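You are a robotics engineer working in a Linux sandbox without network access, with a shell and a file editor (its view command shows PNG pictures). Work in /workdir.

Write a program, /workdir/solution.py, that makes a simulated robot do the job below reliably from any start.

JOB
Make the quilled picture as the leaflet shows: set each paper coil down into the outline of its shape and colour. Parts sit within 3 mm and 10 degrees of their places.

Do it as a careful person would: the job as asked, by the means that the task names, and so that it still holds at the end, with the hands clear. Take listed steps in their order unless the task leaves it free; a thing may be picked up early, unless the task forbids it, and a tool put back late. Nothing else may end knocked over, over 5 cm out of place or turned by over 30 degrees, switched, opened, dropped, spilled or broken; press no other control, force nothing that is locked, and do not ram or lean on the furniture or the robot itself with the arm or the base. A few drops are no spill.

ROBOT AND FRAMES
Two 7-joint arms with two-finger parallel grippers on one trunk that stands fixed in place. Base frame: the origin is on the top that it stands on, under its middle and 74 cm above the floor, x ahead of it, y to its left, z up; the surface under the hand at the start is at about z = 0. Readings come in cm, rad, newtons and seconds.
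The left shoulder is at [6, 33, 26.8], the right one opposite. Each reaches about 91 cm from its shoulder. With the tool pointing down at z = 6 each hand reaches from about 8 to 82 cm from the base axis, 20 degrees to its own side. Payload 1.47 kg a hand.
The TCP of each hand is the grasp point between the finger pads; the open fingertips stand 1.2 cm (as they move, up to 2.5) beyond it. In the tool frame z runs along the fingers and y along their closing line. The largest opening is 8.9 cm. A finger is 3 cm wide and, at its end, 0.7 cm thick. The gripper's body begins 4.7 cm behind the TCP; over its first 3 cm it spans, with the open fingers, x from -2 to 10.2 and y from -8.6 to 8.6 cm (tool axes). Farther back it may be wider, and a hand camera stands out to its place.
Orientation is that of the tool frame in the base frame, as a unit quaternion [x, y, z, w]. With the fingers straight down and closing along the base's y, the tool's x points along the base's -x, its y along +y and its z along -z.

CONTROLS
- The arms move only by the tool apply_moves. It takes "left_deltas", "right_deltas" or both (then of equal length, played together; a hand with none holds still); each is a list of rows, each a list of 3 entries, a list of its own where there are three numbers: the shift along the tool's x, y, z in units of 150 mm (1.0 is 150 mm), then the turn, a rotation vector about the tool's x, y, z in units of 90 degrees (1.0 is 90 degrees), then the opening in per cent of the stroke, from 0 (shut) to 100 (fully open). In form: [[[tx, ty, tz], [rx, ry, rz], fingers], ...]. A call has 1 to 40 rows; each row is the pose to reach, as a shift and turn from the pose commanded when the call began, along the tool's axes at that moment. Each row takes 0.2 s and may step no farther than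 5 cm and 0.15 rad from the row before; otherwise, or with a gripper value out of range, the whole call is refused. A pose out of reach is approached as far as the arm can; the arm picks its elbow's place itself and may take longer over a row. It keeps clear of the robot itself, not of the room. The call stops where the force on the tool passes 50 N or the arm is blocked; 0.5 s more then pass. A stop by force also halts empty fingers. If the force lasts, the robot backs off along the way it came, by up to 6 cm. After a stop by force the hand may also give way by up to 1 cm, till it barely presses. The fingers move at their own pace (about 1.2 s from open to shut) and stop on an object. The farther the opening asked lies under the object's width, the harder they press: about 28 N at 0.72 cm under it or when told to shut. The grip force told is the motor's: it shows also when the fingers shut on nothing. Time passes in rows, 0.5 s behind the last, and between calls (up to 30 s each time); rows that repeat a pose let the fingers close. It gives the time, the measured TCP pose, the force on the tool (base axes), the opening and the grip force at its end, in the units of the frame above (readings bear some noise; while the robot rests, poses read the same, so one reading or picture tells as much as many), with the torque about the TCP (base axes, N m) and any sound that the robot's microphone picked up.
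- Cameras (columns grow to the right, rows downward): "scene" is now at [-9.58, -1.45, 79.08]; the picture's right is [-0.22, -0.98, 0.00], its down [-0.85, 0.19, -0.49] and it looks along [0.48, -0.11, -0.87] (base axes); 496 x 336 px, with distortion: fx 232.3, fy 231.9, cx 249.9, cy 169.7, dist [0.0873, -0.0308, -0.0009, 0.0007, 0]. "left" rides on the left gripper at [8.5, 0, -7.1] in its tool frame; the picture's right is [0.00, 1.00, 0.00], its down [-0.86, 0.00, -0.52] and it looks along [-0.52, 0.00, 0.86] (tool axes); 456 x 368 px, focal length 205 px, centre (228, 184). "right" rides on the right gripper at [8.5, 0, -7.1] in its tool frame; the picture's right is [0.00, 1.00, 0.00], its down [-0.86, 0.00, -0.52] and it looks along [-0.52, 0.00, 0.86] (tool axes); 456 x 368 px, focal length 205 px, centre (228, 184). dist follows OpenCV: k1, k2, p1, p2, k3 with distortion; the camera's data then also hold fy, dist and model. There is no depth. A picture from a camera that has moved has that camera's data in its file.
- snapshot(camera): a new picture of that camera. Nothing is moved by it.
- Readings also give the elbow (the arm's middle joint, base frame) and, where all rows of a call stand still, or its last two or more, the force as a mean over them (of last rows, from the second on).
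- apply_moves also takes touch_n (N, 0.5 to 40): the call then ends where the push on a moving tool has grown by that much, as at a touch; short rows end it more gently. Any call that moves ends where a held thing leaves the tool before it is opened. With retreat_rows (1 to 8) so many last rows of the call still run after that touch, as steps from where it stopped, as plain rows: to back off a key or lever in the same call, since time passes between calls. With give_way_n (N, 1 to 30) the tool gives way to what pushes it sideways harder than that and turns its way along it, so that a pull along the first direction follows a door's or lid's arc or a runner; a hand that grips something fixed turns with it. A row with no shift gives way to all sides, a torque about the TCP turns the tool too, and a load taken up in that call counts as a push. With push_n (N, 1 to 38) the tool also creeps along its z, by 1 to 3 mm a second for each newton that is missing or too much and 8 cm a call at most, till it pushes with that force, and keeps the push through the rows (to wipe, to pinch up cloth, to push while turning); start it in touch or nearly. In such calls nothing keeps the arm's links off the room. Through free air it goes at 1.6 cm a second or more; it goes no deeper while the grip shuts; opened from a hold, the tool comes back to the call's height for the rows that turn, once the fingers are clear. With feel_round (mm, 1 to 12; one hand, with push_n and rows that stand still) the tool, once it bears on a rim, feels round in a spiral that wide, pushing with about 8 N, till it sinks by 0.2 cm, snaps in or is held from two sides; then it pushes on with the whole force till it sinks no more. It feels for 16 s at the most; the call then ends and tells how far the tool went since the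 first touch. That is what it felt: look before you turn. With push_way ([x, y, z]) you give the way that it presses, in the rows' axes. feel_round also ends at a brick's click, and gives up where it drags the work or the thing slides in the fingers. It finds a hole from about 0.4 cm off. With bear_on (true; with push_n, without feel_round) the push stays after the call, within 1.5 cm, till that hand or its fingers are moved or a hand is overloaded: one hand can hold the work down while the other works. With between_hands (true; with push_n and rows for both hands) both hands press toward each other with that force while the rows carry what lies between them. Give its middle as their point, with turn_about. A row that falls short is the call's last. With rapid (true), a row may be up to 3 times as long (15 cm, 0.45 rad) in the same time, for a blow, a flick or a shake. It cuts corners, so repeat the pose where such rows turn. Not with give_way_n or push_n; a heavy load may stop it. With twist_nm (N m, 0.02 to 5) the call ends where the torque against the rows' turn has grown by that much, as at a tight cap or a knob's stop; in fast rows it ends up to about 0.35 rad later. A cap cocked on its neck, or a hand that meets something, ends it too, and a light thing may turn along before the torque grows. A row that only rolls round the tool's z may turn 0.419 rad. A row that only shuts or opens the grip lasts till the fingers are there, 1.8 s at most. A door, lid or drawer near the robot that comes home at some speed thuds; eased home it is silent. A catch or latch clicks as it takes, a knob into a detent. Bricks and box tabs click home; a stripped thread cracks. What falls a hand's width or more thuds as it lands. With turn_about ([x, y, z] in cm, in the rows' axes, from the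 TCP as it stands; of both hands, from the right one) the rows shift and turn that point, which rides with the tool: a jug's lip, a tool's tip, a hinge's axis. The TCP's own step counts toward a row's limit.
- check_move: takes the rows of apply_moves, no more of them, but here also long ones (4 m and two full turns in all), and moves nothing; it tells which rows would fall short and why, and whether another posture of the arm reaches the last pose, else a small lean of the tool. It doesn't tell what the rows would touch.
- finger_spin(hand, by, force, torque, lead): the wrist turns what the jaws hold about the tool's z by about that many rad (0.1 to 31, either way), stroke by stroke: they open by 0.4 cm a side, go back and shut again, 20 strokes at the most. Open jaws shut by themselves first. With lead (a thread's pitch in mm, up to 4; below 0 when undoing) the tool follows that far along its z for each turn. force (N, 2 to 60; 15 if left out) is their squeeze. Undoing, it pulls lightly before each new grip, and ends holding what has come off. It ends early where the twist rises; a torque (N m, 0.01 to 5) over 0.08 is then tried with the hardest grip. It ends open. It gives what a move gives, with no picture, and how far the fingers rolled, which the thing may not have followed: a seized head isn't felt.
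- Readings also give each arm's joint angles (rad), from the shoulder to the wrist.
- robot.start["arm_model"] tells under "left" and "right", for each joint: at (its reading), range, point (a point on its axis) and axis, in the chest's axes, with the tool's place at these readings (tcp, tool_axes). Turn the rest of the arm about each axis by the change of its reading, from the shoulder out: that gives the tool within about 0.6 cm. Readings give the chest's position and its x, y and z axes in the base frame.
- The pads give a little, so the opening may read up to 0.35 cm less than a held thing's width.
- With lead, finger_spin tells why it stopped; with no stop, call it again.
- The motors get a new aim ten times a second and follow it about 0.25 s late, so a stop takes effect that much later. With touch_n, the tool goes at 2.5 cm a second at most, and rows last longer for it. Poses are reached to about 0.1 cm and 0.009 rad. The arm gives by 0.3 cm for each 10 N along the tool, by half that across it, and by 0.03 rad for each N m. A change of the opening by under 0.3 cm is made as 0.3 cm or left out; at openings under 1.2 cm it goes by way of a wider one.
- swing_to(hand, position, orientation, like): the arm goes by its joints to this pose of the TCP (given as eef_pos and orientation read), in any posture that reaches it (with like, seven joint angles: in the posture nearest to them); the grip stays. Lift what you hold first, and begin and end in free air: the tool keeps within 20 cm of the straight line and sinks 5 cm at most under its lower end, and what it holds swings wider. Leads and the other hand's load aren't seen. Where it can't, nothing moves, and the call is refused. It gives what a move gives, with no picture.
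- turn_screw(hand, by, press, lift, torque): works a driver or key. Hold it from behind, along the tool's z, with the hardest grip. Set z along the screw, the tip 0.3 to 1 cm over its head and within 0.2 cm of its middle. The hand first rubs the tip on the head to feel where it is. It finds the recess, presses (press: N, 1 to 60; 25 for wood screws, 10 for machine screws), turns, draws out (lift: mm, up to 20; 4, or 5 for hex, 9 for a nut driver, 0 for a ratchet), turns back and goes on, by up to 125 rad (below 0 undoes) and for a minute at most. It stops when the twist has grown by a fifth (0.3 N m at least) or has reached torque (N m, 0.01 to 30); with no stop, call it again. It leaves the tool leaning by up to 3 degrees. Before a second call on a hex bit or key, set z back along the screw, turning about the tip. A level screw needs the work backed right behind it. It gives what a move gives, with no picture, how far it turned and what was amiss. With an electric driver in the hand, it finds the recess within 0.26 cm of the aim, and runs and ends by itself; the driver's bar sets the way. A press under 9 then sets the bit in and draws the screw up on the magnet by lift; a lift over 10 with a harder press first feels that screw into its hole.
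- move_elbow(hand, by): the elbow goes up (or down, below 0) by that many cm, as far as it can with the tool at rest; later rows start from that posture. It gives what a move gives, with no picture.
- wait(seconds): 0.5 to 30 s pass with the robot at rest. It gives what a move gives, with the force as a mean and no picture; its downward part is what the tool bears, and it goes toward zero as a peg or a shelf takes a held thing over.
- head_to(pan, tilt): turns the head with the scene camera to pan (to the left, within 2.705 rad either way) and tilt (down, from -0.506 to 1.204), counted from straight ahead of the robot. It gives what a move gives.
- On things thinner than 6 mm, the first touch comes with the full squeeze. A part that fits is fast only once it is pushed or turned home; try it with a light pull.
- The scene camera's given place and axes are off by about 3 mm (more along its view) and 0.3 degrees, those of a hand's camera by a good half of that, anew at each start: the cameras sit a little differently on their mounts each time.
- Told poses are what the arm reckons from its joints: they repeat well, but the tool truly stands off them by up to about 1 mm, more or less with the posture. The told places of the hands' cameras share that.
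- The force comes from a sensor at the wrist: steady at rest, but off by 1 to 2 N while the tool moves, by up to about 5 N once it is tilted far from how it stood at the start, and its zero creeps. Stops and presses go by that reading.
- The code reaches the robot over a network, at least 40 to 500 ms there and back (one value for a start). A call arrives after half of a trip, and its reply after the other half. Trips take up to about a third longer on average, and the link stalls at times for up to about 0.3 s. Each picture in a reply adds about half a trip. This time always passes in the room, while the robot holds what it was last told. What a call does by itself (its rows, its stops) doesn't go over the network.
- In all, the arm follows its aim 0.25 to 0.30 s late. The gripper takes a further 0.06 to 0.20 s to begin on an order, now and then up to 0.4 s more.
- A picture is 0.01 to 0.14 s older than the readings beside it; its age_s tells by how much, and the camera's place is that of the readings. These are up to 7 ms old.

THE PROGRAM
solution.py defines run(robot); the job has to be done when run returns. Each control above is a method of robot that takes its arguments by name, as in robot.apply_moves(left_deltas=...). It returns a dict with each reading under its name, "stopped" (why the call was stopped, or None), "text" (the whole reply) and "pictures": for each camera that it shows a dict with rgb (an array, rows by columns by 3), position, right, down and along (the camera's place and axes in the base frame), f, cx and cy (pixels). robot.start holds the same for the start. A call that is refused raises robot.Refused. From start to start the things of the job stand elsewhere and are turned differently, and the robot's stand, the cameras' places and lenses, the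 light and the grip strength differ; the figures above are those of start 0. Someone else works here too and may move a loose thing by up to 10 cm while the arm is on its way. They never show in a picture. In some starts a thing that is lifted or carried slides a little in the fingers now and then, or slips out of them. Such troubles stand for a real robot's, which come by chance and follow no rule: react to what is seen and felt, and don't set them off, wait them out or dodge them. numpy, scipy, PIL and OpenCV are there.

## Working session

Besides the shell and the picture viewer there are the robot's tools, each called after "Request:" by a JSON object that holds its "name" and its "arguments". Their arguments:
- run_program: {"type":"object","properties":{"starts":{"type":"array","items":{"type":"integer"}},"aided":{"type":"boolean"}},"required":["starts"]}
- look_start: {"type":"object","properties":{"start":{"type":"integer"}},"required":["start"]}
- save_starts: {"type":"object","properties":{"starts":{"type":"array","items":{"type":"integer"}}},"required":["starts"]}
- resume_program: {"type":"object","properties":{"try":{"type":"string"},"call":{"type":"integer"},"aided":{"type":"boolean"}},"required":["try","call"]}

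Start 0 reads:
time: 0.0
left_eef_pos: [38.71, 5.86, 29.34]
left_orientation: [-0.001, 1.0, 0.0, 0.0]
left_ft_force: [0.0, 0.0, 0.0]
left_moment: [0.0, 0.0, 0.0]
left_gripper_width: 8.87
left_grip_force: 0.1
left_joint angles: [0.567, -0.182, 0.115, 2.047, 0.021, 1.276, -2.466]
left_elbow: [5.5, 32.6, 56.61]
right_eef_pos: [45.3, -30.77, 26.59]
right_orientation: [0.002, 1.0, 0.001, 0.0]
right_ft_force: [0.0, 0.0, 0.0]
right_moment: [0.0, 0.0, 0.0]
right_gripper_width: 8.87
right_grip_force: 0.0
right_joint angles: [1.229, -0.557, -0.97, 2.194, -0.466, 1.314, -2.674]
right_elbow: [5.81, -46.7, 53.19]
chest position: [0.01, -0.01, 26.82]
chest axes: [[1.0, 0.0004, 0.0], [-0.0004, 1.0, 0.0], [0.0, 0.0, 1.0]]
head pan, tilt: [-0.222, 1.059]
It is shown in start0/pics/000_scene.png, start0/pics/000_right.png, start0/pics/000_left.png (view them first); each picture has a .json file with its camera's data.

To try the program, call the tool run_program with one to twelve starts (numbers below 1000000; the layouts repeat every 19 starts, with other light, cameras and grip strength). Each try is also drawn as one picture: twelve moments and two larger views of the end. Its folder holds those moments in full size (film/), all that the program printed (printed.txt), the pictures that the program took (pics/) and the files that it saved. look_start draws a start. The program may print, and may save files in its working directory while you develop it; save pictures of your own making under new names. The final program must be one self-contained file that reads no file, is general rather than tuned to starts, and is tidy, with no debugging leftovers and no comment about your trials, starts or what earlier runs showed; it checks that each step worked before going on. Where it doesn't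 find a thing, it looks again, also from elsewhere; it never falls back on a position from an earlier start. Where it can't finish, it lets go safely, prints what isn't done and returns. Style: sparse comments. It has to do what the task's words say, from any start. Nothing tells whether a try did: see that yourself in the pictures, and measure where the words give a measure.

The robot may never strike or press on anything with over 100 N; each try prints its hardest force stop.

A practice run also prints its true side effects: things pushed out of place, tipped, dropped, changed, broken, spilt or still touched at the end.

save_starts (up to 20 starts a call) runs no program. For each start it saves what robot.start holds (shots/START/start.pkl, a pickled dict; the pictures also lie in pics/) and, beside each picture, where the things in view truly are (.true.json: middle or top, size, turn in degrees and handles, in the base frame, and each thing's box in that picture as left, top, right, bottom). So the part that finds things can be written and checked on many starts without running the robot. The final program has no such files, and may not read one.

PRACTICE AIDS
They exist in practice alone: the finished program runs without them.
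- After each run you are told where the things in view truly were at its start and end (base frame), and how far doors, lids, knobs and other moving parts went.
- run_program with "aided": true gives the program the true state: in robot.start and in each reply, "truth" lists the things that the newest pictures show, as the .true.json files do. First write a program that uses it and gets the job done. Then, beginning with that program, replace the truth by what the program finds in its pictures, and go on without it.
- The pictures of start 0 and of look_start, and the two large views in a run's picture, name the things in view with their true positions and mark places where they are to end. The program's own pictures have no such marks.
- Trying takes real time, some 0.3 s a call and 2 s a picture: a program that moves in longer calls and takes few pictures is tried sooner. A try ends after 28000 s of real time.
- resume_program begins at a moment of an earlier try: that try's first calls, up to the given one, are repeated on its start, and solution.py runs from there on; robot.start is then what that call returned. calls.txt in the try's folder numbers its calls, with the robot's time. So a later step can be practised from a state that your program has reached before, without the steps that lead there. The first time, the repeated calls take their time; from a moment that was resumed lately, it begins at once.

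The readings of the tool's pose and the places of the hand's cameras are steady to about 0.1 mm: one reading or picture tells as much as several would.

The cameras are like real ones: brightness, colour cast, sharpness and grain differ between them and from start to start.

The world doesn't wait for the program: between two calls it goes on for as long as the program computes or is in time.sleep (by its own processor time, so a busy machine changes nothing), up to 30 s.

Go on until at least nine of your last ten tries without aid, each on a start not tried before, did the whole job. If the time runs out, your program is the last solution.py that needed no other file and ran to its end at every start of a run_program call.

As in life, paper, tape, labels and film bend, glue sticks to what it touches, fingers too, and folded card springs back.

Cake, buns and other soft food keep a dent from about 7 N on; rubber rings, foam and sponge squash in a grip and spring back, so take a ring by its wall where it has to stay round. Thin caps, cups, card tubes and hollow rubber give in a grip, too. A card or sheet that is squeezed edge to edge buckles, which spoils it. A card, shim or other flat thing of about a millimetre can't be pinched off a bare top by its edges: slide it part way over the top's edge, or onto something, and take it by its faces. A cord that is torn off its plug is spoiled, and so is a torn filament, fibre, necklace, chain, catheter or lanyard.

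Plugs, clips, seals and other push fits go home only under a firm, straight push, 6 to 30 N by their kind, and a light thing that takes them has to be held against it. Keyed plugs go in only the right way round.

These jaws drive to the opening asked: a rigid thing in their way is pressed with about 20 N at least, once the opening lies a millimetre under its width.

```bash
cd /workdir && ls -laR . | head -50 && cat start0/pics/*.json; nproc; free -g; python3 -V
```

```text
.:
total 16
drwxr-xr-x  4 agent agent 4096 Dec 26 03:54 .
drwxr-xr-x 22 root  root  4096 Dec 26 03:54 ..
drwxr-xr-x  2 agent agent 4096 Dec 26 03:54 pics
drwxr-xr-x  3 agent agent 4096 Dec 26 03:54 start0

./pics:
total 8
drwxr-xr-x 2 agent agent 4096 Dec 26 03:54 .
drwxr-xr-x 4 agent agent 4096 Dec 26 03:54 ..

./start0:
total 12
drwxr-xr-x 3 agent agent 4096 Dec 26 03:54 .
drwxr-xr-x 4 agent agent 4096 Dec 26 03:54 ..
drwxr-xr-x 2 agent agent 4096 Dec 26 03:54 pics

./start0/pics:
total 736
drwxr-xr-x 2 agent agent   4096 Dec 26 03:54 .
drwxr-xr-x 3 agent agent   4096 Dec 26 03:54 ..
-rw-r--r-- 1 agent agent    191 Jan  1  1970 000_left.json
-rw-r--r-- 1 agent agent 229671 Jan  1  1970 000_left.png
-rw-r--r-- 1 agent agent    192 Jan  1  1970 000_right.json
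-rw-r--r-- 1 agent agent 224552 Jan  1  1970 000_right.png
-rw-r--r-- 1 agent agent    275 Jan  1  1970 000_scene.json
-rw-r--r-- 1 agent agent 270804 Jan  1  1970 000_scene.png
{"position": [30.18, 5.87, 36.36], "right": [-0.0019, 1.0, -0.0006], "down": [0.8563, 0.002, 0.5166], "along": [0.5166, 0.0005, -0.8563], "f": 204.8, "cx": 228.0, "cy": 184.0, "age_s": 0.029}{"position": [36.9, -30.74, 33.66], "right": [0.0035, 1.0, 0.0009], "down": [0.8563, -0.0035, 0.5165], "along": [0.5165, -0.001, -0.8563], "f": 204.8, "cx": 228.0, "cy": 184.0, "age_s": 0.034}{"position": [-9.58, -1.45, 79.08], "right": [-0.2196, -0.9756, 0.0], "down": [-0.8506, 0.1914, -0.4897], "along": [0.4778, -0.1075, -0.8719], "f": 232.3, "cx": 249.9, "cy": 169.7, "fy": 231.9, "dist": [0.0873, -0.0308, -0.0009, 0.0007, 0], "model": "radial", "age_s": 0.047}2
               total        used        free      shared  buff/cache   available
Mem:               3           0           3           0           0           3
Swap:              0           0           0
Python 3.13.15
```

View /workdir/start0/pics/000_scene.png

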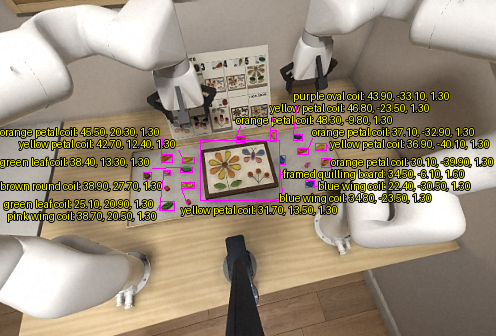

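View /workdir/start0/pics/000_right.png

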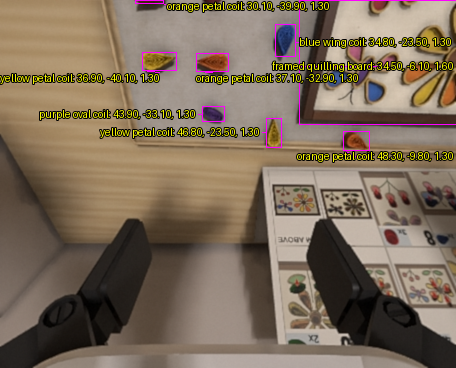

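View /workdir/start0/pics/000_left.png

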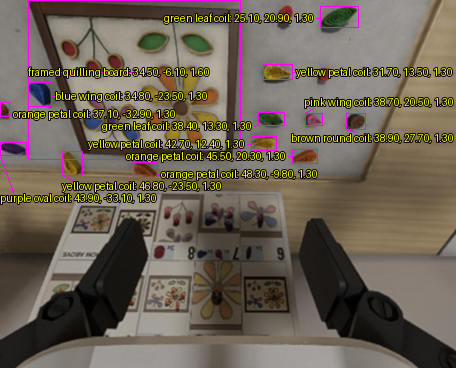

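Request:
{"name": "save_starts", "arguments": {"starts": [0,1,2,3,4,5,6,7,8,9,10,11,12,13,14,15,16,17,18]}}

```text
shots/0: start.pkl, pics/000_scene.true.json, pics/000_right.true.json, pics/000_left.true.json
shots/1: start.pkl, pics/000_scene.true.json, pics/000_right.true.json, pics/000_left.true.json
shots/2: start.pkl, pics/000_scene.true.json, pics/000_right.true.json, pics/000_left.true.json
shots/3: start.pkl, pics/000_scene.true.json, pics/000_right.true.json, pics/000_left.true.json
shots/4: start.pkl, pics/000_scene.true.json, pics/000_right.true.json, pics/000_left.true.json
shots/5: start.pkl, pics/000_scene.true.json, pics/000_right.true.json, pics/000_left.true.json
shots/6: start.pkl, pics/000_scene.true.json, pics/000_right.true.json, pics/000_left.true.json
shots/7: start.pkl, pics/000_scene.true.json, pics/000_right.true.json, pics/000_left.true.json
shots/8: start.pkl, pics/000_scene.true.json, pics/000_right.true.json, pics/000_left.true.json
shots/9: start.pkl, pics/000_scene.true.json, pics/000_right.true.json, pics/000_left.true.json
shots/10: start.pkl, pics/000_scene.true.json, pics/000_right.true.json, pics/000_left.true.json
shots/11: start.pkl, pics/000_scene.true.json, pics/000_right.true.json, pics/000_left.true.json
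shots/12: start.pkl, pics/000_scene.true.json, pics/000_right.true.json, pics/000_left.true.json
shots/13: start.pkl, pics/000_scene.true.json, pics/000_right.true.json, pics/000_left.true.json
shots/14: start.pkl, pics/000_scene.true.json, pics/000_right.true.json, pics/000_left.true.json
shots/15: start.pkl, pics/000_scene.true.json, pics/000_right.true.json, pics/000_left.true.json
shots/16: start.pkl, pics/000_scene.true.json, pics/000_right.true.json, pics/000_left.true.json
shots/17: start.pkl, pics/000_scene.true.json, pics/000_right.true.json, pics/000_left.true.json
shots/18: start.pkl, pics/000_scene.true.json, pics/000_right.true.json, pics/000_left.true.json
```

```bash
cd /workdir && ls -la shots/0 shots/0/pics && cat shots/0/pics/000_scene.true.json && python3 -c "
import pickle
s=pickle.load(open('shots/0/start.pkl','rb'))
for k,v in s.items():
    if k=='pictures':
        for c,p in v.items(): print(c,{a:(b if a!='rgb' else b.shape) for a,b in p.items()})
    else: print(k,v)
"; pip list 2>/dev/null
```

```text
shots/0:
total 1492
drwxr-xr-x  3 agent agent    4096 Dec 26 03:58 .
drwxr-xr-x 21 agent agent    4096 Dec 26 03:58 ..
drwxr-xr-x  2 agent agent    4096 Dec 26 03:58 pics
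-rw-r--r--  1 agent agent 1511662 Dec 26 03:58 start.pkl

shots/0/pics:
total 712
drwxr-xr-x 2 agent agent   4096 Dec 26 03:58 .
drwxr-xr-x 3 agent agent   4096 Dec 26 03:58 ..
-rw-r--r-- 1 agent agent    191 Jan  1  1970 000_left.json
-rw-r--r-- 1 agent agent 214591 Jan  1  1970 000_left.png
-rw-r--r-- 1 agent agent   2555 Jan  1  1970 000_left.true.json
-rw-r--r-- 1 agent agent    192 Jan  1  1970 000_right.json
-rw-r--r-- 1 agent agent 217738 Jan  1  1970 000_right.png
-rw-r--r-- 1 agent agent   2418 Jan  1  1970 000_right.true.json
-rw-r--r-- 1 agent agent    275 Jan  1  1970 000_scene.json
-rw-r--r-- 1 agent agent 254345 Jan  1  1970 000_scene.png
-rw-r--r-- 1 agent agent   2662 Jan  1  1970 000_scene.true.json
{"time_s": 0.0, "things": [{"name": "framed quilling board", "centre": [34.5, -6.1, 1.6], "size": [26.8, 20.8, 2.2], "yaw": -92.0, "tilt": 0, "foot_top_z": [0.5, 2.7], "box": [200, 140, 279, 200]}, {"name": "brown round coil", "centre": [38.9, 27.7, 1.3], "size": [2.3, 2.3, 1.6], "yaw": -95.0, "tilt": 0, "foot_top_z": [0.5, 2.1], "box": [143, 172, 151, 179]}, {"name": "orange petal coil", "centre": [30.1, -39.9, 1.3], "size": [4.2, 2.0, 1.6], "yaw": 112.0, "tilt": 0, "foot_top_z": [0.5, 2.1], "box": [321, 158, 330, 167]}, {"name": "yellow petal coil", "centre": [42.7, 12.4, 1.3], "size": [4.2, 2.0, 1.6], "yaw": 93.0, "tilt": 0, "foot_top_z": [0.5, 2.1], "box": [182, 157, 194, 163]}, {"name": "orange petal coil", "centre": [45.5, 20.3, 1.3], "size": [4.2, 2.0, 1.6], "yaw": 106.0, "tilt": 0, "foot_top_z": [0.5, 2.1], "box": [161, 154, 172, 162]}, {"name": "yellow petal coil", "centre": [31.7, 13.5, 1.3], "size": [4.2, 2.0, 1.6], "yaw": -97.0, "tilt": 0, "foot_top_z": [0.5, 2.1], "box": [181, 182, 194, 188]}, {"name": "orange petal coil", "centre": [37.1, -32.9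, 1.3], "size": [4.2, 2.0, 1.6], "yaw": 88.0, "tilt": 0, "foot_top_z": [0.5, 2.1], "box": [297, 148, 308, 154]}, {"name": "yellow petal coil", "centre": [36.9, -40.1, 1.3], "size": [4.2, 2.0, 1.6], "yaw": -83.0, "tilt": 0, "foot_top_z": [0.5, 2.1], "box": [315, 143, 326, 150]}, {"name": "orange petal coil", "centre": [48.3, -9.8, 1.3], "size": [4.2, 2.0, 1.6], "yaw": -118.0, "tilt": 0, "foot_top_z": [0.5, 2.1], "box": [236, 136, 245, 142]}, {"name": "yellow petal coil", "centre": [46.8, -23.5, 1.3], "size": [4.2, 2.0, 1.6], "yaw": 6.0, "tilt": 0, "foot_top_z": [0.5, 2.1], "box": [270, 130, 276, 141]}, {"name": "green leaf coil", "centre": [38.4, 13.3, 1.3], "size": [4.2, 1.8, 1.6], "yaw": 77.0, "tilt": 0, "foot_top_z": [0.5, 2.1], "box": [180, 167, 192, 172]}, {"name": "green leaf coil", "centre": [25.1, 20.9, 1.3], "size": [4.2, 1.8, 1.6], "yaw": -73.0, "tilt": 0, "foot_top_z": [0.5, 2.1], "box": [160, 201, 174, 210]}, {"name": "purple oval coil", "centre": [43.9, -33.1, 1.3], "size": [3.4, 1.3, 1.6], "yaw": 67.0, "tilt": 0, "foot_top_z": [0.5, 2.1], "box": [293, 134, 302, 140]}, {"name": "blue wing coil", "centre": [22.4, -30.5, 1.3], "size": [3.3, 2.1, 1.6], "yaw": -99.0, "tilt": 0, "foot_top_z": [0.5, 2.1], "box": [305, 180, 314, 187]}, {"name": "blue wing coil", "centre": [34.8, -23.5, 1.3], "size": [3.3, 2.1, 1.6], "yaw": -176.0, "tilt": 0, "foot_top_z": [0.5, 2.1], "box": [279, 155, 285, 164]}, {"name": "pink wing coil", "centre": [38.7, 20.5, 1.3], "size": [2.5, 1.6, 1.6], "yaw": -105.0, "tilt": 0, "foot_top_z": [0.5, 2.1], "box": [163, 170, 170, 175]}]}stopped None
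text time: 0.0
left_eef_pos: [38.71, 5.86, 29.34]
left_orientation: [-0.001, 1.0, 0.0, 0.0]
left_ft_force: [0.0, 0.0, 0.0]
left_moment: [0.0, 0.0, 0.0]
left_gripper_width: 8.87
left_grip_force: 0.1
left_joint angles: [0.567, -0.182, 0.115, 2.047, 0.021, 1.276, -2.466]
left_elbow: [5.5, 32.6, 56.61]
right_eef_pos: [45.3, -30.77, 26.59]
right_orientation: [0.002, 1.0, 0.001, 0.0]
right_ft_force: [0.0, 0.0, 0.0]
right_moment: [0.0, 0.0, 0.0]
right_gripper_width: 8.87
right_grip_force: 0.0
right_joint angles: [1.229, -0.557, -0.97, 2.194, -0.466, 1.314, -2.674]
right_elbow: [5.81, -46.7, 53.19]
chest position: [0.01, -0.01, 26.82]
chest axes: [[1.0, 0.0004, 0.0], [-0.0004, 1.0, 0.0], [0.0, 0.0, 1.0]]
head pan, tilt: [-0.222, 1.059]
time 0.0
left_eef_pos [38.71, 5.86, 29.34]
left_orientation [-0.001, 1.0, 0.0, 0.0]
left_ft_force [0.0, 0.0, 0.0]
left_moment [0.0, 0.0, 0.0]
left_gripper_width 8.87
left_grip_force 0.1
left_joint angles [0.567, -0.182, 0.115, 2.047, 0.021, 1.276, -2.466]
left_elbow [5.5, 32.6, 56.61]
right_eef_pos [45.3, -30.77, 26.59]
right_orientation [0.002, 1.0, 0.001, 0.0]
right_ft_force [0.0, 0.0, 0.0]
right_moment [0.0, 0.0, 0.0]
right_gripper_width 8.87
right_grip_force 0.0
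right_joint angles [1.229, -0.557, -0.97, 2.194, -0.466, 1.314, -2.674]
right_elbow [5.81, -46.7, 53.19]
chest position [0.01, -0.01, 26.82]
chest axes [[1.0, 0.0004, 0.0], [-0.0004, 1.0, 0.0], [0.0, 0.0, 1.0]]
head pan, tilt [-0.222, 1.059]
scene {'position': array([-9.58, -1.45, 79.08]), 'right': array([-0.2196, -0.9756,  0.    ]), 'down': array([-0.8506,  0.1914, -0.4897]), 'along': array([ 0.4778, -0.1075, -0.8719]), 'f': 232.3, 'cx': 249.9, 'cy': 169.7, 'fy': 231.9, 'dist': array([ 0.0873, -0.0308, -0.0009,  0.0007,  0.    ]), 'model': 'radial', 'age_s': 0.047, 'rgb': (336, 496, 3)}
right {'position': array([ 36.9 , -30.74,  33.66]), 'right': array([3.5e-03, 1.0e+00, 9.0e-04]), 'down': array([ 0.8563, -0.0035,  0.5165]), 'along': array([ 0.5165, -0.001 , -0.8563]), 'f': 204.8, 'cx': 228.0, 'cy': 184.0, 'age_s': 0.034, 'rgb': (368, 456, 3)}
left {'position': array([30.18,  5.87, 36.36]), 'right': array([-1.9e-03,  1.0e+00, -6.0e-04]), 'down': array([0.8563, 0.002 , 0.5166]), 'along': array([ 5.166e-01,  5.000e-04, -8.563e-01]), 'f': 204.8, 'cx': 228.0, 'cy': 184.0, 'age_s': 0.029, 'rgb': (368, 456, 3)}
arm_model {'left': {'at': [0.56741, -0.18221, 0.11484, 2.04675, 0.02164, 1.27584, -2.46667], 'range': [[-3.05433, 3.05433], [-2.02458, 2.05949], [-3.05433, 3.05433], [-0.05236, 3.15905], [-3.05433, 3.05433], [-1.65806, 3.10669], [-3.05433, 3.05433]], 'point': [[6.0, 33.0, 0.0], [6.0, 33.0, 0.0], [1.52, 35.85, 28.82], [5.53, 32.59, 29.76], [32.79, 10.6, 27.22], [32.79, 10.6, 27.22], [38.72, 5.85, 17.52]], 'axis': [[0.0, 0.0, -1.0], [0.5375, 0.8433, 0.0], [0.1528, -0.0974, -0.9835], [0.6289, 0.7772, 0.0207], [-0.7476, 0.5972, 0.2906], [0.6241, 0.7813, 0.0], [-0.0001, 0.0001, 1.0]], 'slides': [False, False, False, False, False, False, False], 'tcp': [38.73, 5.85, 2.55], 'tool_axes':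 [[-1.0, -0.0008, -0.0001], [-0.0008, 1.0, -0.0001], [0.0001, -0.0001, -1.0]]}, 'right': {'at': [1.22906, -0.55728, -0.97128, 2.19353, -0.46653, 1.31493, -2.67454], 'range': [[-3.05433, 3.05433], [-2.02458, 2.05949], [-3.05433, 3.05433], [-0.05236, 3.15905], [-3.05433, 3.05433], [-1.65806, 3.10669], [-3.05433, 3.05433]], 'point': [[6.0, -33.0, 0.0], [6.0, -33.0, 0.0], [0.81, -47.6, 24.87], [5.73, -46.68, 26.44], [38.51, -34.22, 24.48], [38.51, -34.22, 24.48], [45.3, -30.82, 14.79]], 'axis': [[0.0, 0.0, 1.0], [-0.9422, 0.3352, 0.0], [-0.1773, -0.4983, 0.8487], [-0.2968, 0.8493, 0.4366], [0.8656, 0.4323, -0.2525], [-0.4464, 0.8948, 0.0016], [-0.0002, 0.0017, -1.0]], 'slides': [False, False, False, False, False, False, False], 'tcp': [45.3, -30.79, -0.19], 'tool_axes': [[-1.0, 0.0042, 0.0002], [0.0042, 1.0, 0.0017], [-0.0002, 0.0017, -1.0]]}}
```

```bash
cd /workdir && mkdir -p v && python3 -c "
import cv2, numpy as np, json, glob
for s in range(19):
    T={}
    for c in ['scene','left','right']:
        for t in json.load(open(f'shots/{s}/pics/000_{c}.true.json'))['things']:
            T[(t['name'],tuple(t['centre']))]=t
    print(s,len(T))
    for k,t in T.items():
        if s<3 or 'board' in k[0]: print('   ',t['name'],t['centre'],t['size'],t['yaw'],{a:b for a,b in t.items() if a not in('name','centre','size','yaw','box')})
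im=cv2.imread('shots/0/pics/000_scene.png')
cv2.imwrite('v/a.png',cv2.resize(im[30:250,120:360],None,fx=5,fy=5,interpolation=cv2.INTER_CUBIC))
im=cv2.imread('shots/0/pics/000_left.png')
cv2.imwrite('v/b.png',cv2.resize(im,None,fx=3,fy=3,interpolation=cv2.INTER_CUBIC))
"; python3 -c "import scipy, cv2, numpy, PIL; print(scipy.__version__, cv2.__version__, numpy.__version__, PIL.__version__)"; python3 -c "import matplotlib"; python3 -c "import sklearn"; which gcc g++ cc
```

```text
0 16
    framed quilling board [34.5, -6.1, 1.6] [26.8, 20.8, 2.2] -92.0 {'tilt': 0, 'foot_top_z': [0.5, 2.7]}
    brown round coil [38.9, 27.7, 1.3] [2.3, 2.3, 1.6] -95.0 {'tilt': 0, 'foot_top_z': [0.5, 2.1]}
    orange petal coil [30.1, -39.9, 1.3] [4.2, 2.0, 1.6] 112.0 {'tilt': 0, 'foot_top_z': [0.5, 2.1]}
    yellow petal coil [42.7, 12.4, 1.3] [4.2, 2.0, 1.6] 93.0 {'tilt': 0, 'foot_top_z': [0.5, 2.1]}
    orange petal coil [45.5, 20.3, 1.3] [4.2, 2.0, 1.6] 106.0 {'tilt': 0, 'foot_top_z': [0.5, 2.1]}
    yellow petal coil [31.7, 13.5, 1.3] [4.2, 2.0, 1.6] -97.0 {'tilt': 0, 'foot_top_z': [0.5, 2.1]}
    orange petal coil [37.1, -32.9, 1.3] [4.2, 2.0, 1.6] 88.0 {'tilt': 0, 'foot_top_z': [0.5, 2.1]}
    yellow petal coil [36.9, -40.1, 1.3] [4.2, 2.0, 1.6] -83.0 {'tilt': 0, 'foot_top_z': [0.5, 2.1]}
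    orange petal coil [48.3, -9.8, 1.3] [4.2, 2.0, 1.6] -118.0 {'tilt': 0, 'foot_top_z': [0.5, 2.1]}
    yellow petal coil [46.8, -23.5, 1.3] [4.2, 2.0, 1.6] 6.0 {'tilt': 0, 'foot_top_z': [0.5, 2.1]}
    green leaf coil [38.4, 13.3, 1.3] [4.2, 1.8, 1.6] 77.0 {'tilt': 0, 'foot_top_z': [0.5, 2.1]}
    green leaf coil [25.1, 20.9, 1.3] [4.2, 1.8, 1.6] -73.0 {'tilt': 0, 'foot_top_z': [0.5, 2.1]}
    purple oval coil [43.9, -33.1, 1.3] [3.4, 1.3, 1.6] 67.0 {'tilt': 0, 'foot_top_z': [0.5, 2.1]}
    blue wing coil [22.4, -30.5, 1.3] [3.3, 2.1, 1.6] -99.0 {'tilt': 0, 'foot_top_z': [0.5, 2.1]}
    blue wing coil [34.8, -23.5, 1.3] [3.3, 2.1, 1.6] -176.0 {'tilt': 0, 'foot_top_z': [0.5, 2.1]}
    pink wing coil [38.7, 20.5, 1.3] [2.5, 1.6, 1.6] -105.0 {'tilt': 0, 'foot_top_z': [0.5, 2.1]}
1 16
    framed quilling board [35.4, 7.0, 1.6] [26.8, 20.8, 2.2] -90.0 {'tilt': 0, 'foot_top_z': [0.5, 2.7]}
    brown round coil [39.0, 40.9, 1.3] [2.3, 2.3, 1.6] -94.0 {'tilt': 0, 'foot_top_z': [0.5, 2.1]}
    orange petal coil [31.7, -26.8, 1.3] [4.2, 2.0, 1.6] 113.0 {'tilt': 0, 'foot_top_z': [0.5, 2.1]}
    yellow petal coil [49.4, 20.1, 1.3] [4.2, 2.0, 1.6] 114.0 {'tilt': 0, 'foot_top_z': [0.5, 2.1]}
    orange petal coil [45.8, 33.6, 1.3] [4.2, 2.0, 1.6] 107.0 {'tilt': 0, 'foot_top_z': [0.5, 2.1]}
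    yellow petal coil [32.1, 26.6, 1.3] [4.2, 2.0, 1.6] -96.0 {'tilt': 0, 'foot_top_z': [0.5, 2.1]}
    orange petal coil [38.5, -19.7, 1.3] [4.2, 2.0, 1.6] 89.0 {'tilt': 0, 'foot_top_z': [0.5, 2.1]}
    yellow petal coil [38.5, -26.9, 1.3] [4.2, 2.0, 1.6] -82.0 {'tilt': 0, 'foot_top_z': [0.5, 2.1]}
    orange petal coil [45.4, -12.6, 1.3] [4.2, 2.0, 1.6] 68.0 {'tilt': 0, 'foot_top_z': [0.5, 2.1]}
    yellow petal coil [31.8, -12.4, 1.3] [4.2, 2.0, 1.6] -88.0 {'tilt': 0, 'foot_top_z': [0.5, 2.1]}
    green leaf coil [38.9, 26.5, 1.3] [4.2, 1.8, 1.6] 78.0 {'tilt': 0, 'foot_top_z': [0.5, 2.1]}
    green leaf coil [25.4, 33.8, 1.3] [4.2, 1.8, 1.6] -71.0 {'tilt': 0, 'foot_top_z': [0.5, 2.1]}
    purple oval coil [45.3, -19.8, 1.3] [3.4, 1.3, 1.6] 68.0 {'tilt': 0, 'foot_top_z': [0.5, 2.1]}
    blue wing coil [13.4, -23.6, 0.8] [3.3, 2.1, 1.6] 24.0 {'tilt': 0, 'foot_top_z': [0.0, 1.6]}
    blue wing coil [37.2, -14.4, 1.3] [3.3, 2.1, 1.6] -60.0 {'tilt': 0, 'foot_top_z': [0.5, 2.1]}
    pink wing coil [39.0, 33.7, 1.3] [2.5, 1.6, 1.6] -104.0 {'tilt': 0, 'foot_top_z': [0.5, 2.1]}
2 16
    framed quilling board [30.1, -4.7, 1.6] [26.8, 20.8, 2.2] -91.0 {'tilt': 0, 'foot_top_z': [0.5, 2.7]}
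    brown round coil [33.8, 29.2, 1.3] [2.3, 2.3, 1.6] -94.0 {'tilt': 0, 'foot_top_z': [0.5, 2.1]}
    yellow petal coil [40.5, 14.7, 1.3] [4.2, 2.0, 1.6] -71.0 {'tilt': 0, 'foot_top_z': [0.5, 2.1]}
    orange petal coil [40.5, 21.9, 1.3] [4.2, 2.0, 1.6] 107.0 {'tilt': 0, 'foot_top_z': [0.5, 2.1]}
    yellow petal coil [26.9, 14.9, 1.3] [4.2, 2.0, 1.6] -96.0 {'tilt': 0, 'foot_top_z': [0.5, 2.1]}
    orange petal coil [33.2, -31.4, 1.3] [4.2, 2.0, 1.6] 89.0 {'tilt': 0, 'foot_top_z': [0.5, 2.1]}
    yellow petal coil [33.1, -38.6, 1.3] [4.2, 2.0, 1.6] -82.0 {'tilt': 0, 'foot_top_z': [0.5, 2.1]}
    orange petal coil [43.6, -24.4, 1.3] [4.2, 2.0, 1.6] 118.0 {'tilt': 0, 'foot_top_z': [0.5, 2.1]}
    yellow petal coil [26.5, -24.1, 1.3] [4.2, 2.0, 1.6] -88.0 {'tilt': 0, 'foot_top_z': [0.5, 2.1]}
    green leaf coil [33.7, 14.8, 1.3] [4.2, 1.8, 1.6] 78.0 {'tilt': 0, 'foot_top_z': [0.5, 2.1]}
    green leaf coil [20.1, 22.2, 1.3] [4.2, 1.8, 1.6] -72.0 {'tilt': 0, 'foot_top_z': [0.5, 2.1]}
    purple oval coil [40.0, -31.5, 1.3] [3.4, 1.3, 1.6] 68.0 {'tilt': 0, 'foot_top_z': [0.5, 2.1]}
    blue wing coil [20.0, -26.9, 1.3] [3.3, 2.1, 1.6] -170.0 {'tilt': 0, 'foot_top_z': [0.5, 2.1]}
    blue wing coil [33.3, -24.2, 1.3] [3.3, 2.1, 1.6] 108.0 {'tilt': 0, 'foot_top_z': [0.5, 2.1]}
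    pink wing coil [33.7, 22.0, 1.3] [2.5, 1.6, 1.6] -104.0 {'tilt': 0, 'foot_top_z': [0.5, 2.1]}
    pink wing coil [26.4, -31.3, 1.3] [2.5, 1.6, 1.6] 109.0 {'tilt': 0, 'foot_top_z': [0.5, 2.1]}
3 16
    framed quilling board [34.5, 6.0, 1.6] [26.8, 20.8, 2.2] -90.0 {'tilt': 0, 'foot_top_z': [0.5, 2.7]}
4 16
    framed quilling board [29.9, 5.7, 1.6] [26.8, 20.8, 2.2] -91.0 {'tilt': 0, 'foot_top_z': [0.5, 2.7]}
5 16
    framed quilling board [33.8, -2.7, 1.6] [26.8, 20.8, 2.2] -91.0 {'tilt': 0, 'foot_top_z': [0.5, 2.7]}
6 16
    framed quilling board [34.5, 1.0, 1.6] [26.8, 20.8, 2.2] -90.0 {'tilt': 0, 'foot_top_z': [0.5, 2.7]}
7 16
    framed quilling board [35.3, -15.1, 1.6] [26.8, 20.8, 2.2] -90.0 {'tilt': 0, 'foot_top_z': [0.5, 2.7]}
8 16
    framed quilling board [34.5, 6.0, 1.6] [26.8, 20.8, 2.2] -90.0 {'tilt': 0, 'foot_top_z': [0.5, 2.7]}
9 16
    framed quilling board [34.5, 5.9, 1.6] [26.8, 20.8, 2.2] -89.0 {'tilt': 0, 'foot_top_z': [0.5, 2.7]}
10 16
    framed quilling board [29.7, -11.7, 1.6] [26.8, 20.8, 2.2] -90.0 {'tilt': 0, 'foot_top_z': [0.5, 2.7]}
11 16
    framed quilling board [34.7, -7.3, 1.6] [26.8, 20.8, 2.2] -91.0 {'tilt': 0, 'foot_top_z': [0.5, 2.7]}
12 16
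    framed quilling board [30.7, 9.2, 1.6] [26.8, 20.8, 2.2] -177.0 {'tilt': 0, 'foot_top_z': [0.5, 2.7]}
13 16
    framed quilling board [34.7, -6.7, 1.6] [26.8, 20.8, 2.2] 5.0 {'tilt': 0, 'foot_top_z': [0.5, 2.7]}
14 16
    framed quilling board [34.6, -7.3, 1.6] [26.8, 20.8, 2.2] -91.0 {'tilt': 0, 'foot_top_z': [0.5, 2.7]}
15 16
    framed quilling board [34.5, -4.0, 1.6] [26.8, 20.8, 2.2] -90.0 {'tilt': 0, 'foot_top_z': [0.5, 2.7]}
16 16
    framed quilling board [29.5, -4.0, 1.6] [26.8, 20.8, 2.2] -90.0 {'tilt': 0, 'foot_top_z': [0.5, 2.7]}
17 16
    framed quilling board [34.4, -14.5, 1.6] [26.8, 20.8, 2.2] -89.0 {'tilt': 0, 'foot_top_z': [0.5, 2.7]}
18 16
    framed quilling board [34.5, -14.7, 1.6] [26.8, 20.8, 2.2] -90.0 {'tilt': 0, 'foot_top_z': [0.5, 2.7]}
1.16.1 4.12.0 2.3.5 12.3.0Traceback (most recent call last):
  File "<string>", line 1, in <module>
    import matplotlib
ModuleNotFoundError: No module named 'matplotlib'
Traceback (most recent call last):
  File "<string>", line 1, in <module>
    import sklearn
ModuleNotFoundError: No module named 'sklearn'
which: no gcc in (/usr/local/sbin:/usr/local/bin:/usr/sbin:/usr/bin:/sbin:/bin)
which: no g++ in (/usr/local/sbin:/usr/local/bin:/usr/sbin:/usr/bin:/sbin:/bin)
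which: no cc in (/usr/local/sbin:/usr/local/bin:/usr/sbin:/usr/bin:/sbin:/bin)
```

View /workdir/v/a.png

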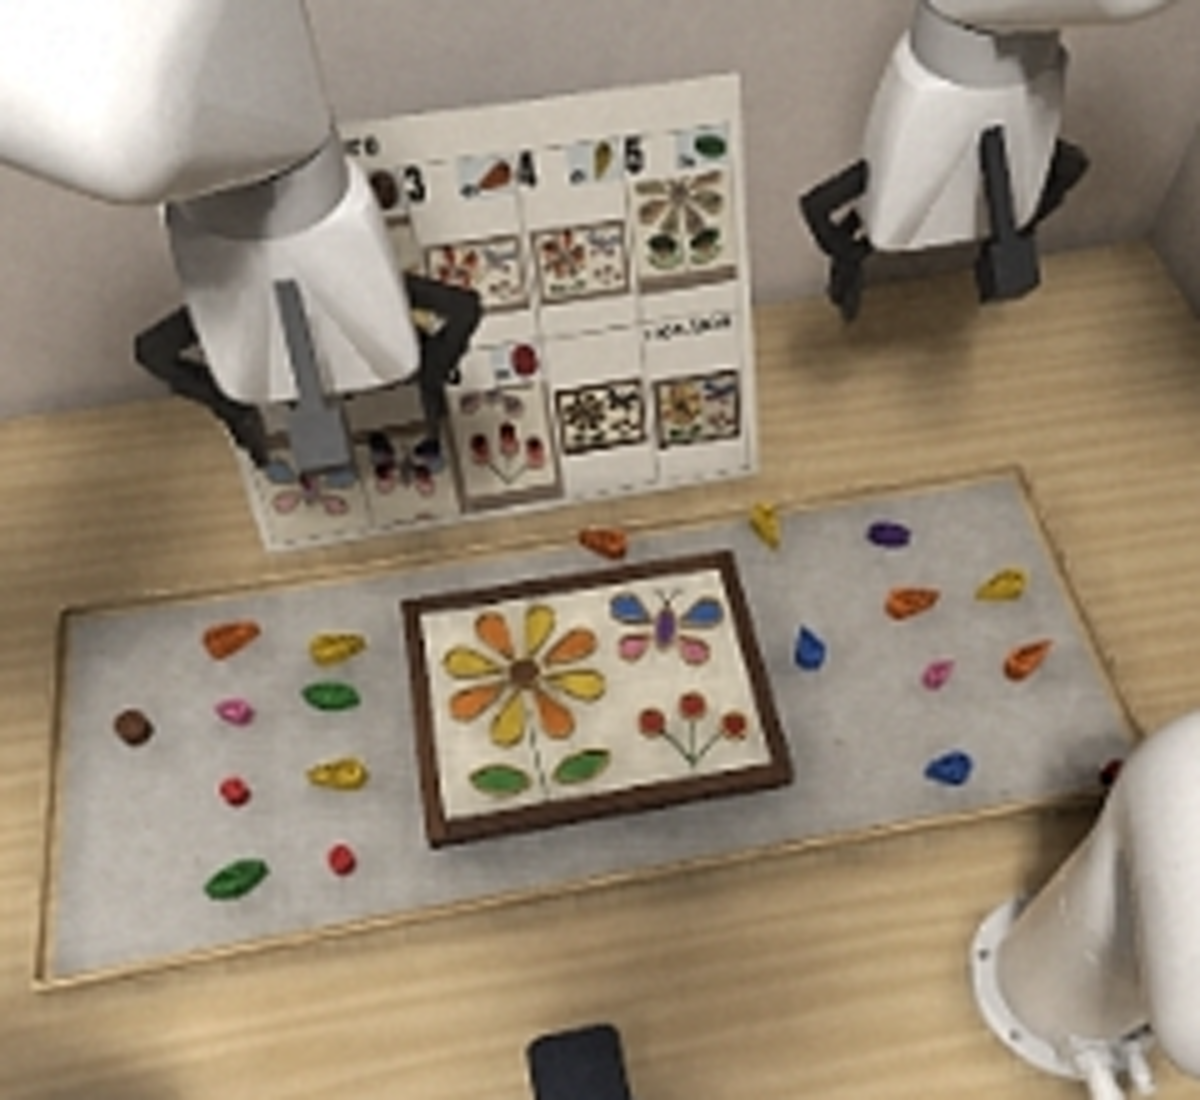

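View /workdir/v/b.png

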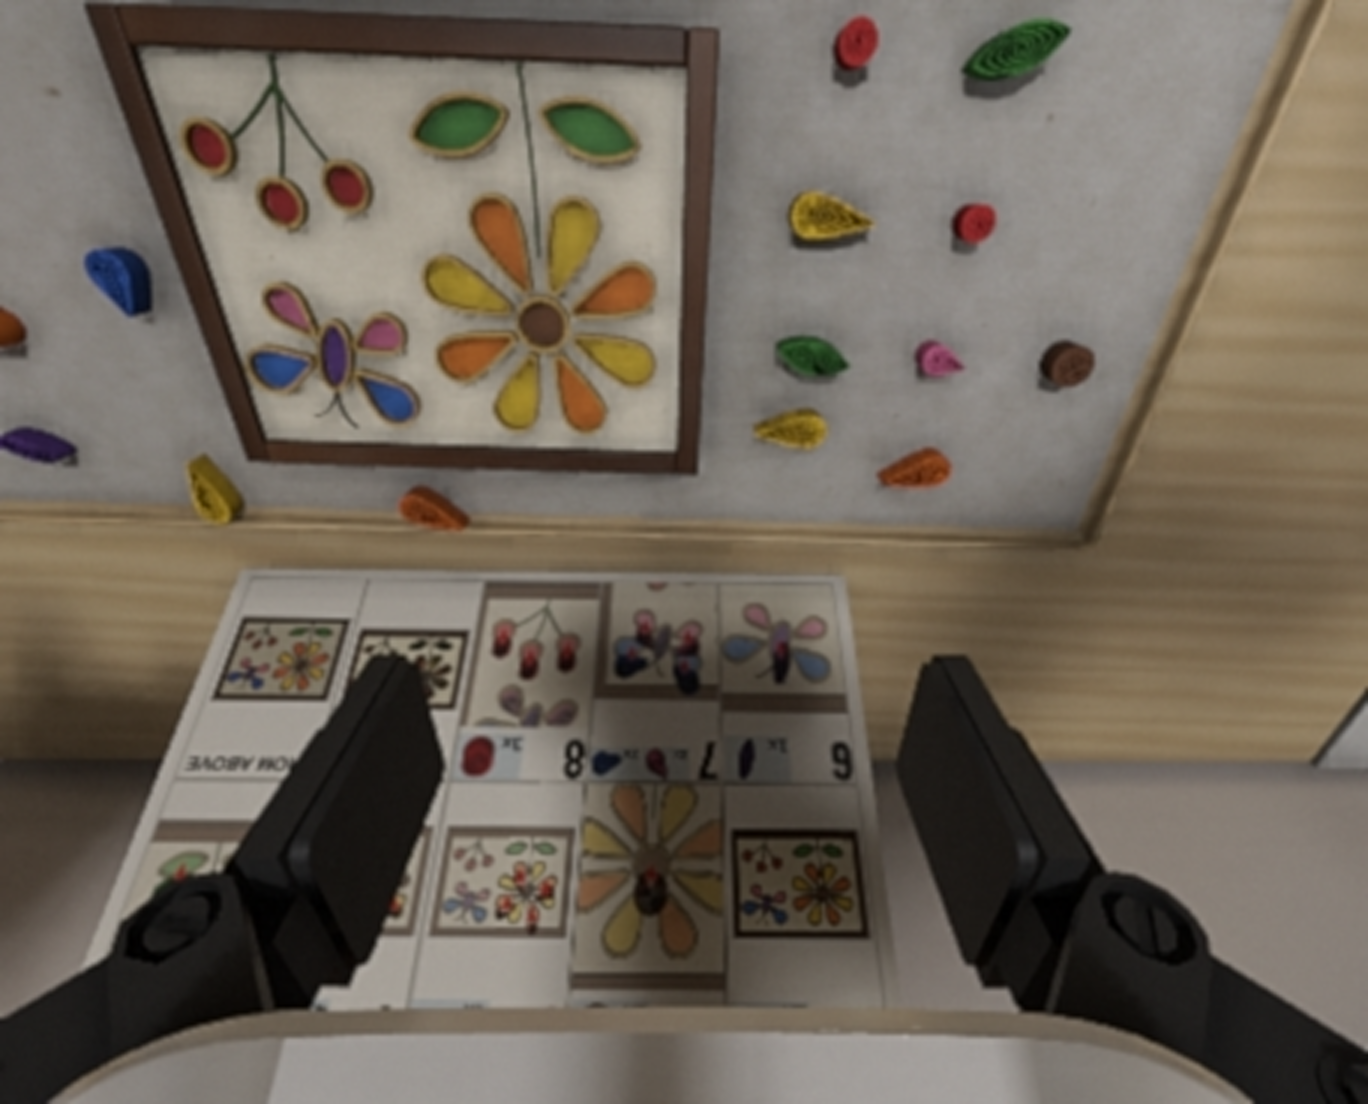

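```bash
cd /workdir && python3 -c "
import cv2, numpy as np
for k,grp in enumerate([range(0,6),range(6,12),range(12,19)]):
    ims=[]
    for s in grp:
        im=cv2.imread(f'shots/{s}/pics/000_scene.png')
        im=cv2.resize(im[20:290,70:430],None,fx=2,fy=2,interpolation=cv2.INTER_CUBIC)
        cv2.putText(im,str(s),(10,30),0,1,(0,0,255),2)
        ims.append(im)
    while len(ims)%2: ims.append(ims[0]*0)
    cv2.imwrite(f'v/m{k}.png',np.vstack([np.hstack(ims[i:i+2]) for i in range(0,len(ims),2)]))
"
```

```text
(no output)
```

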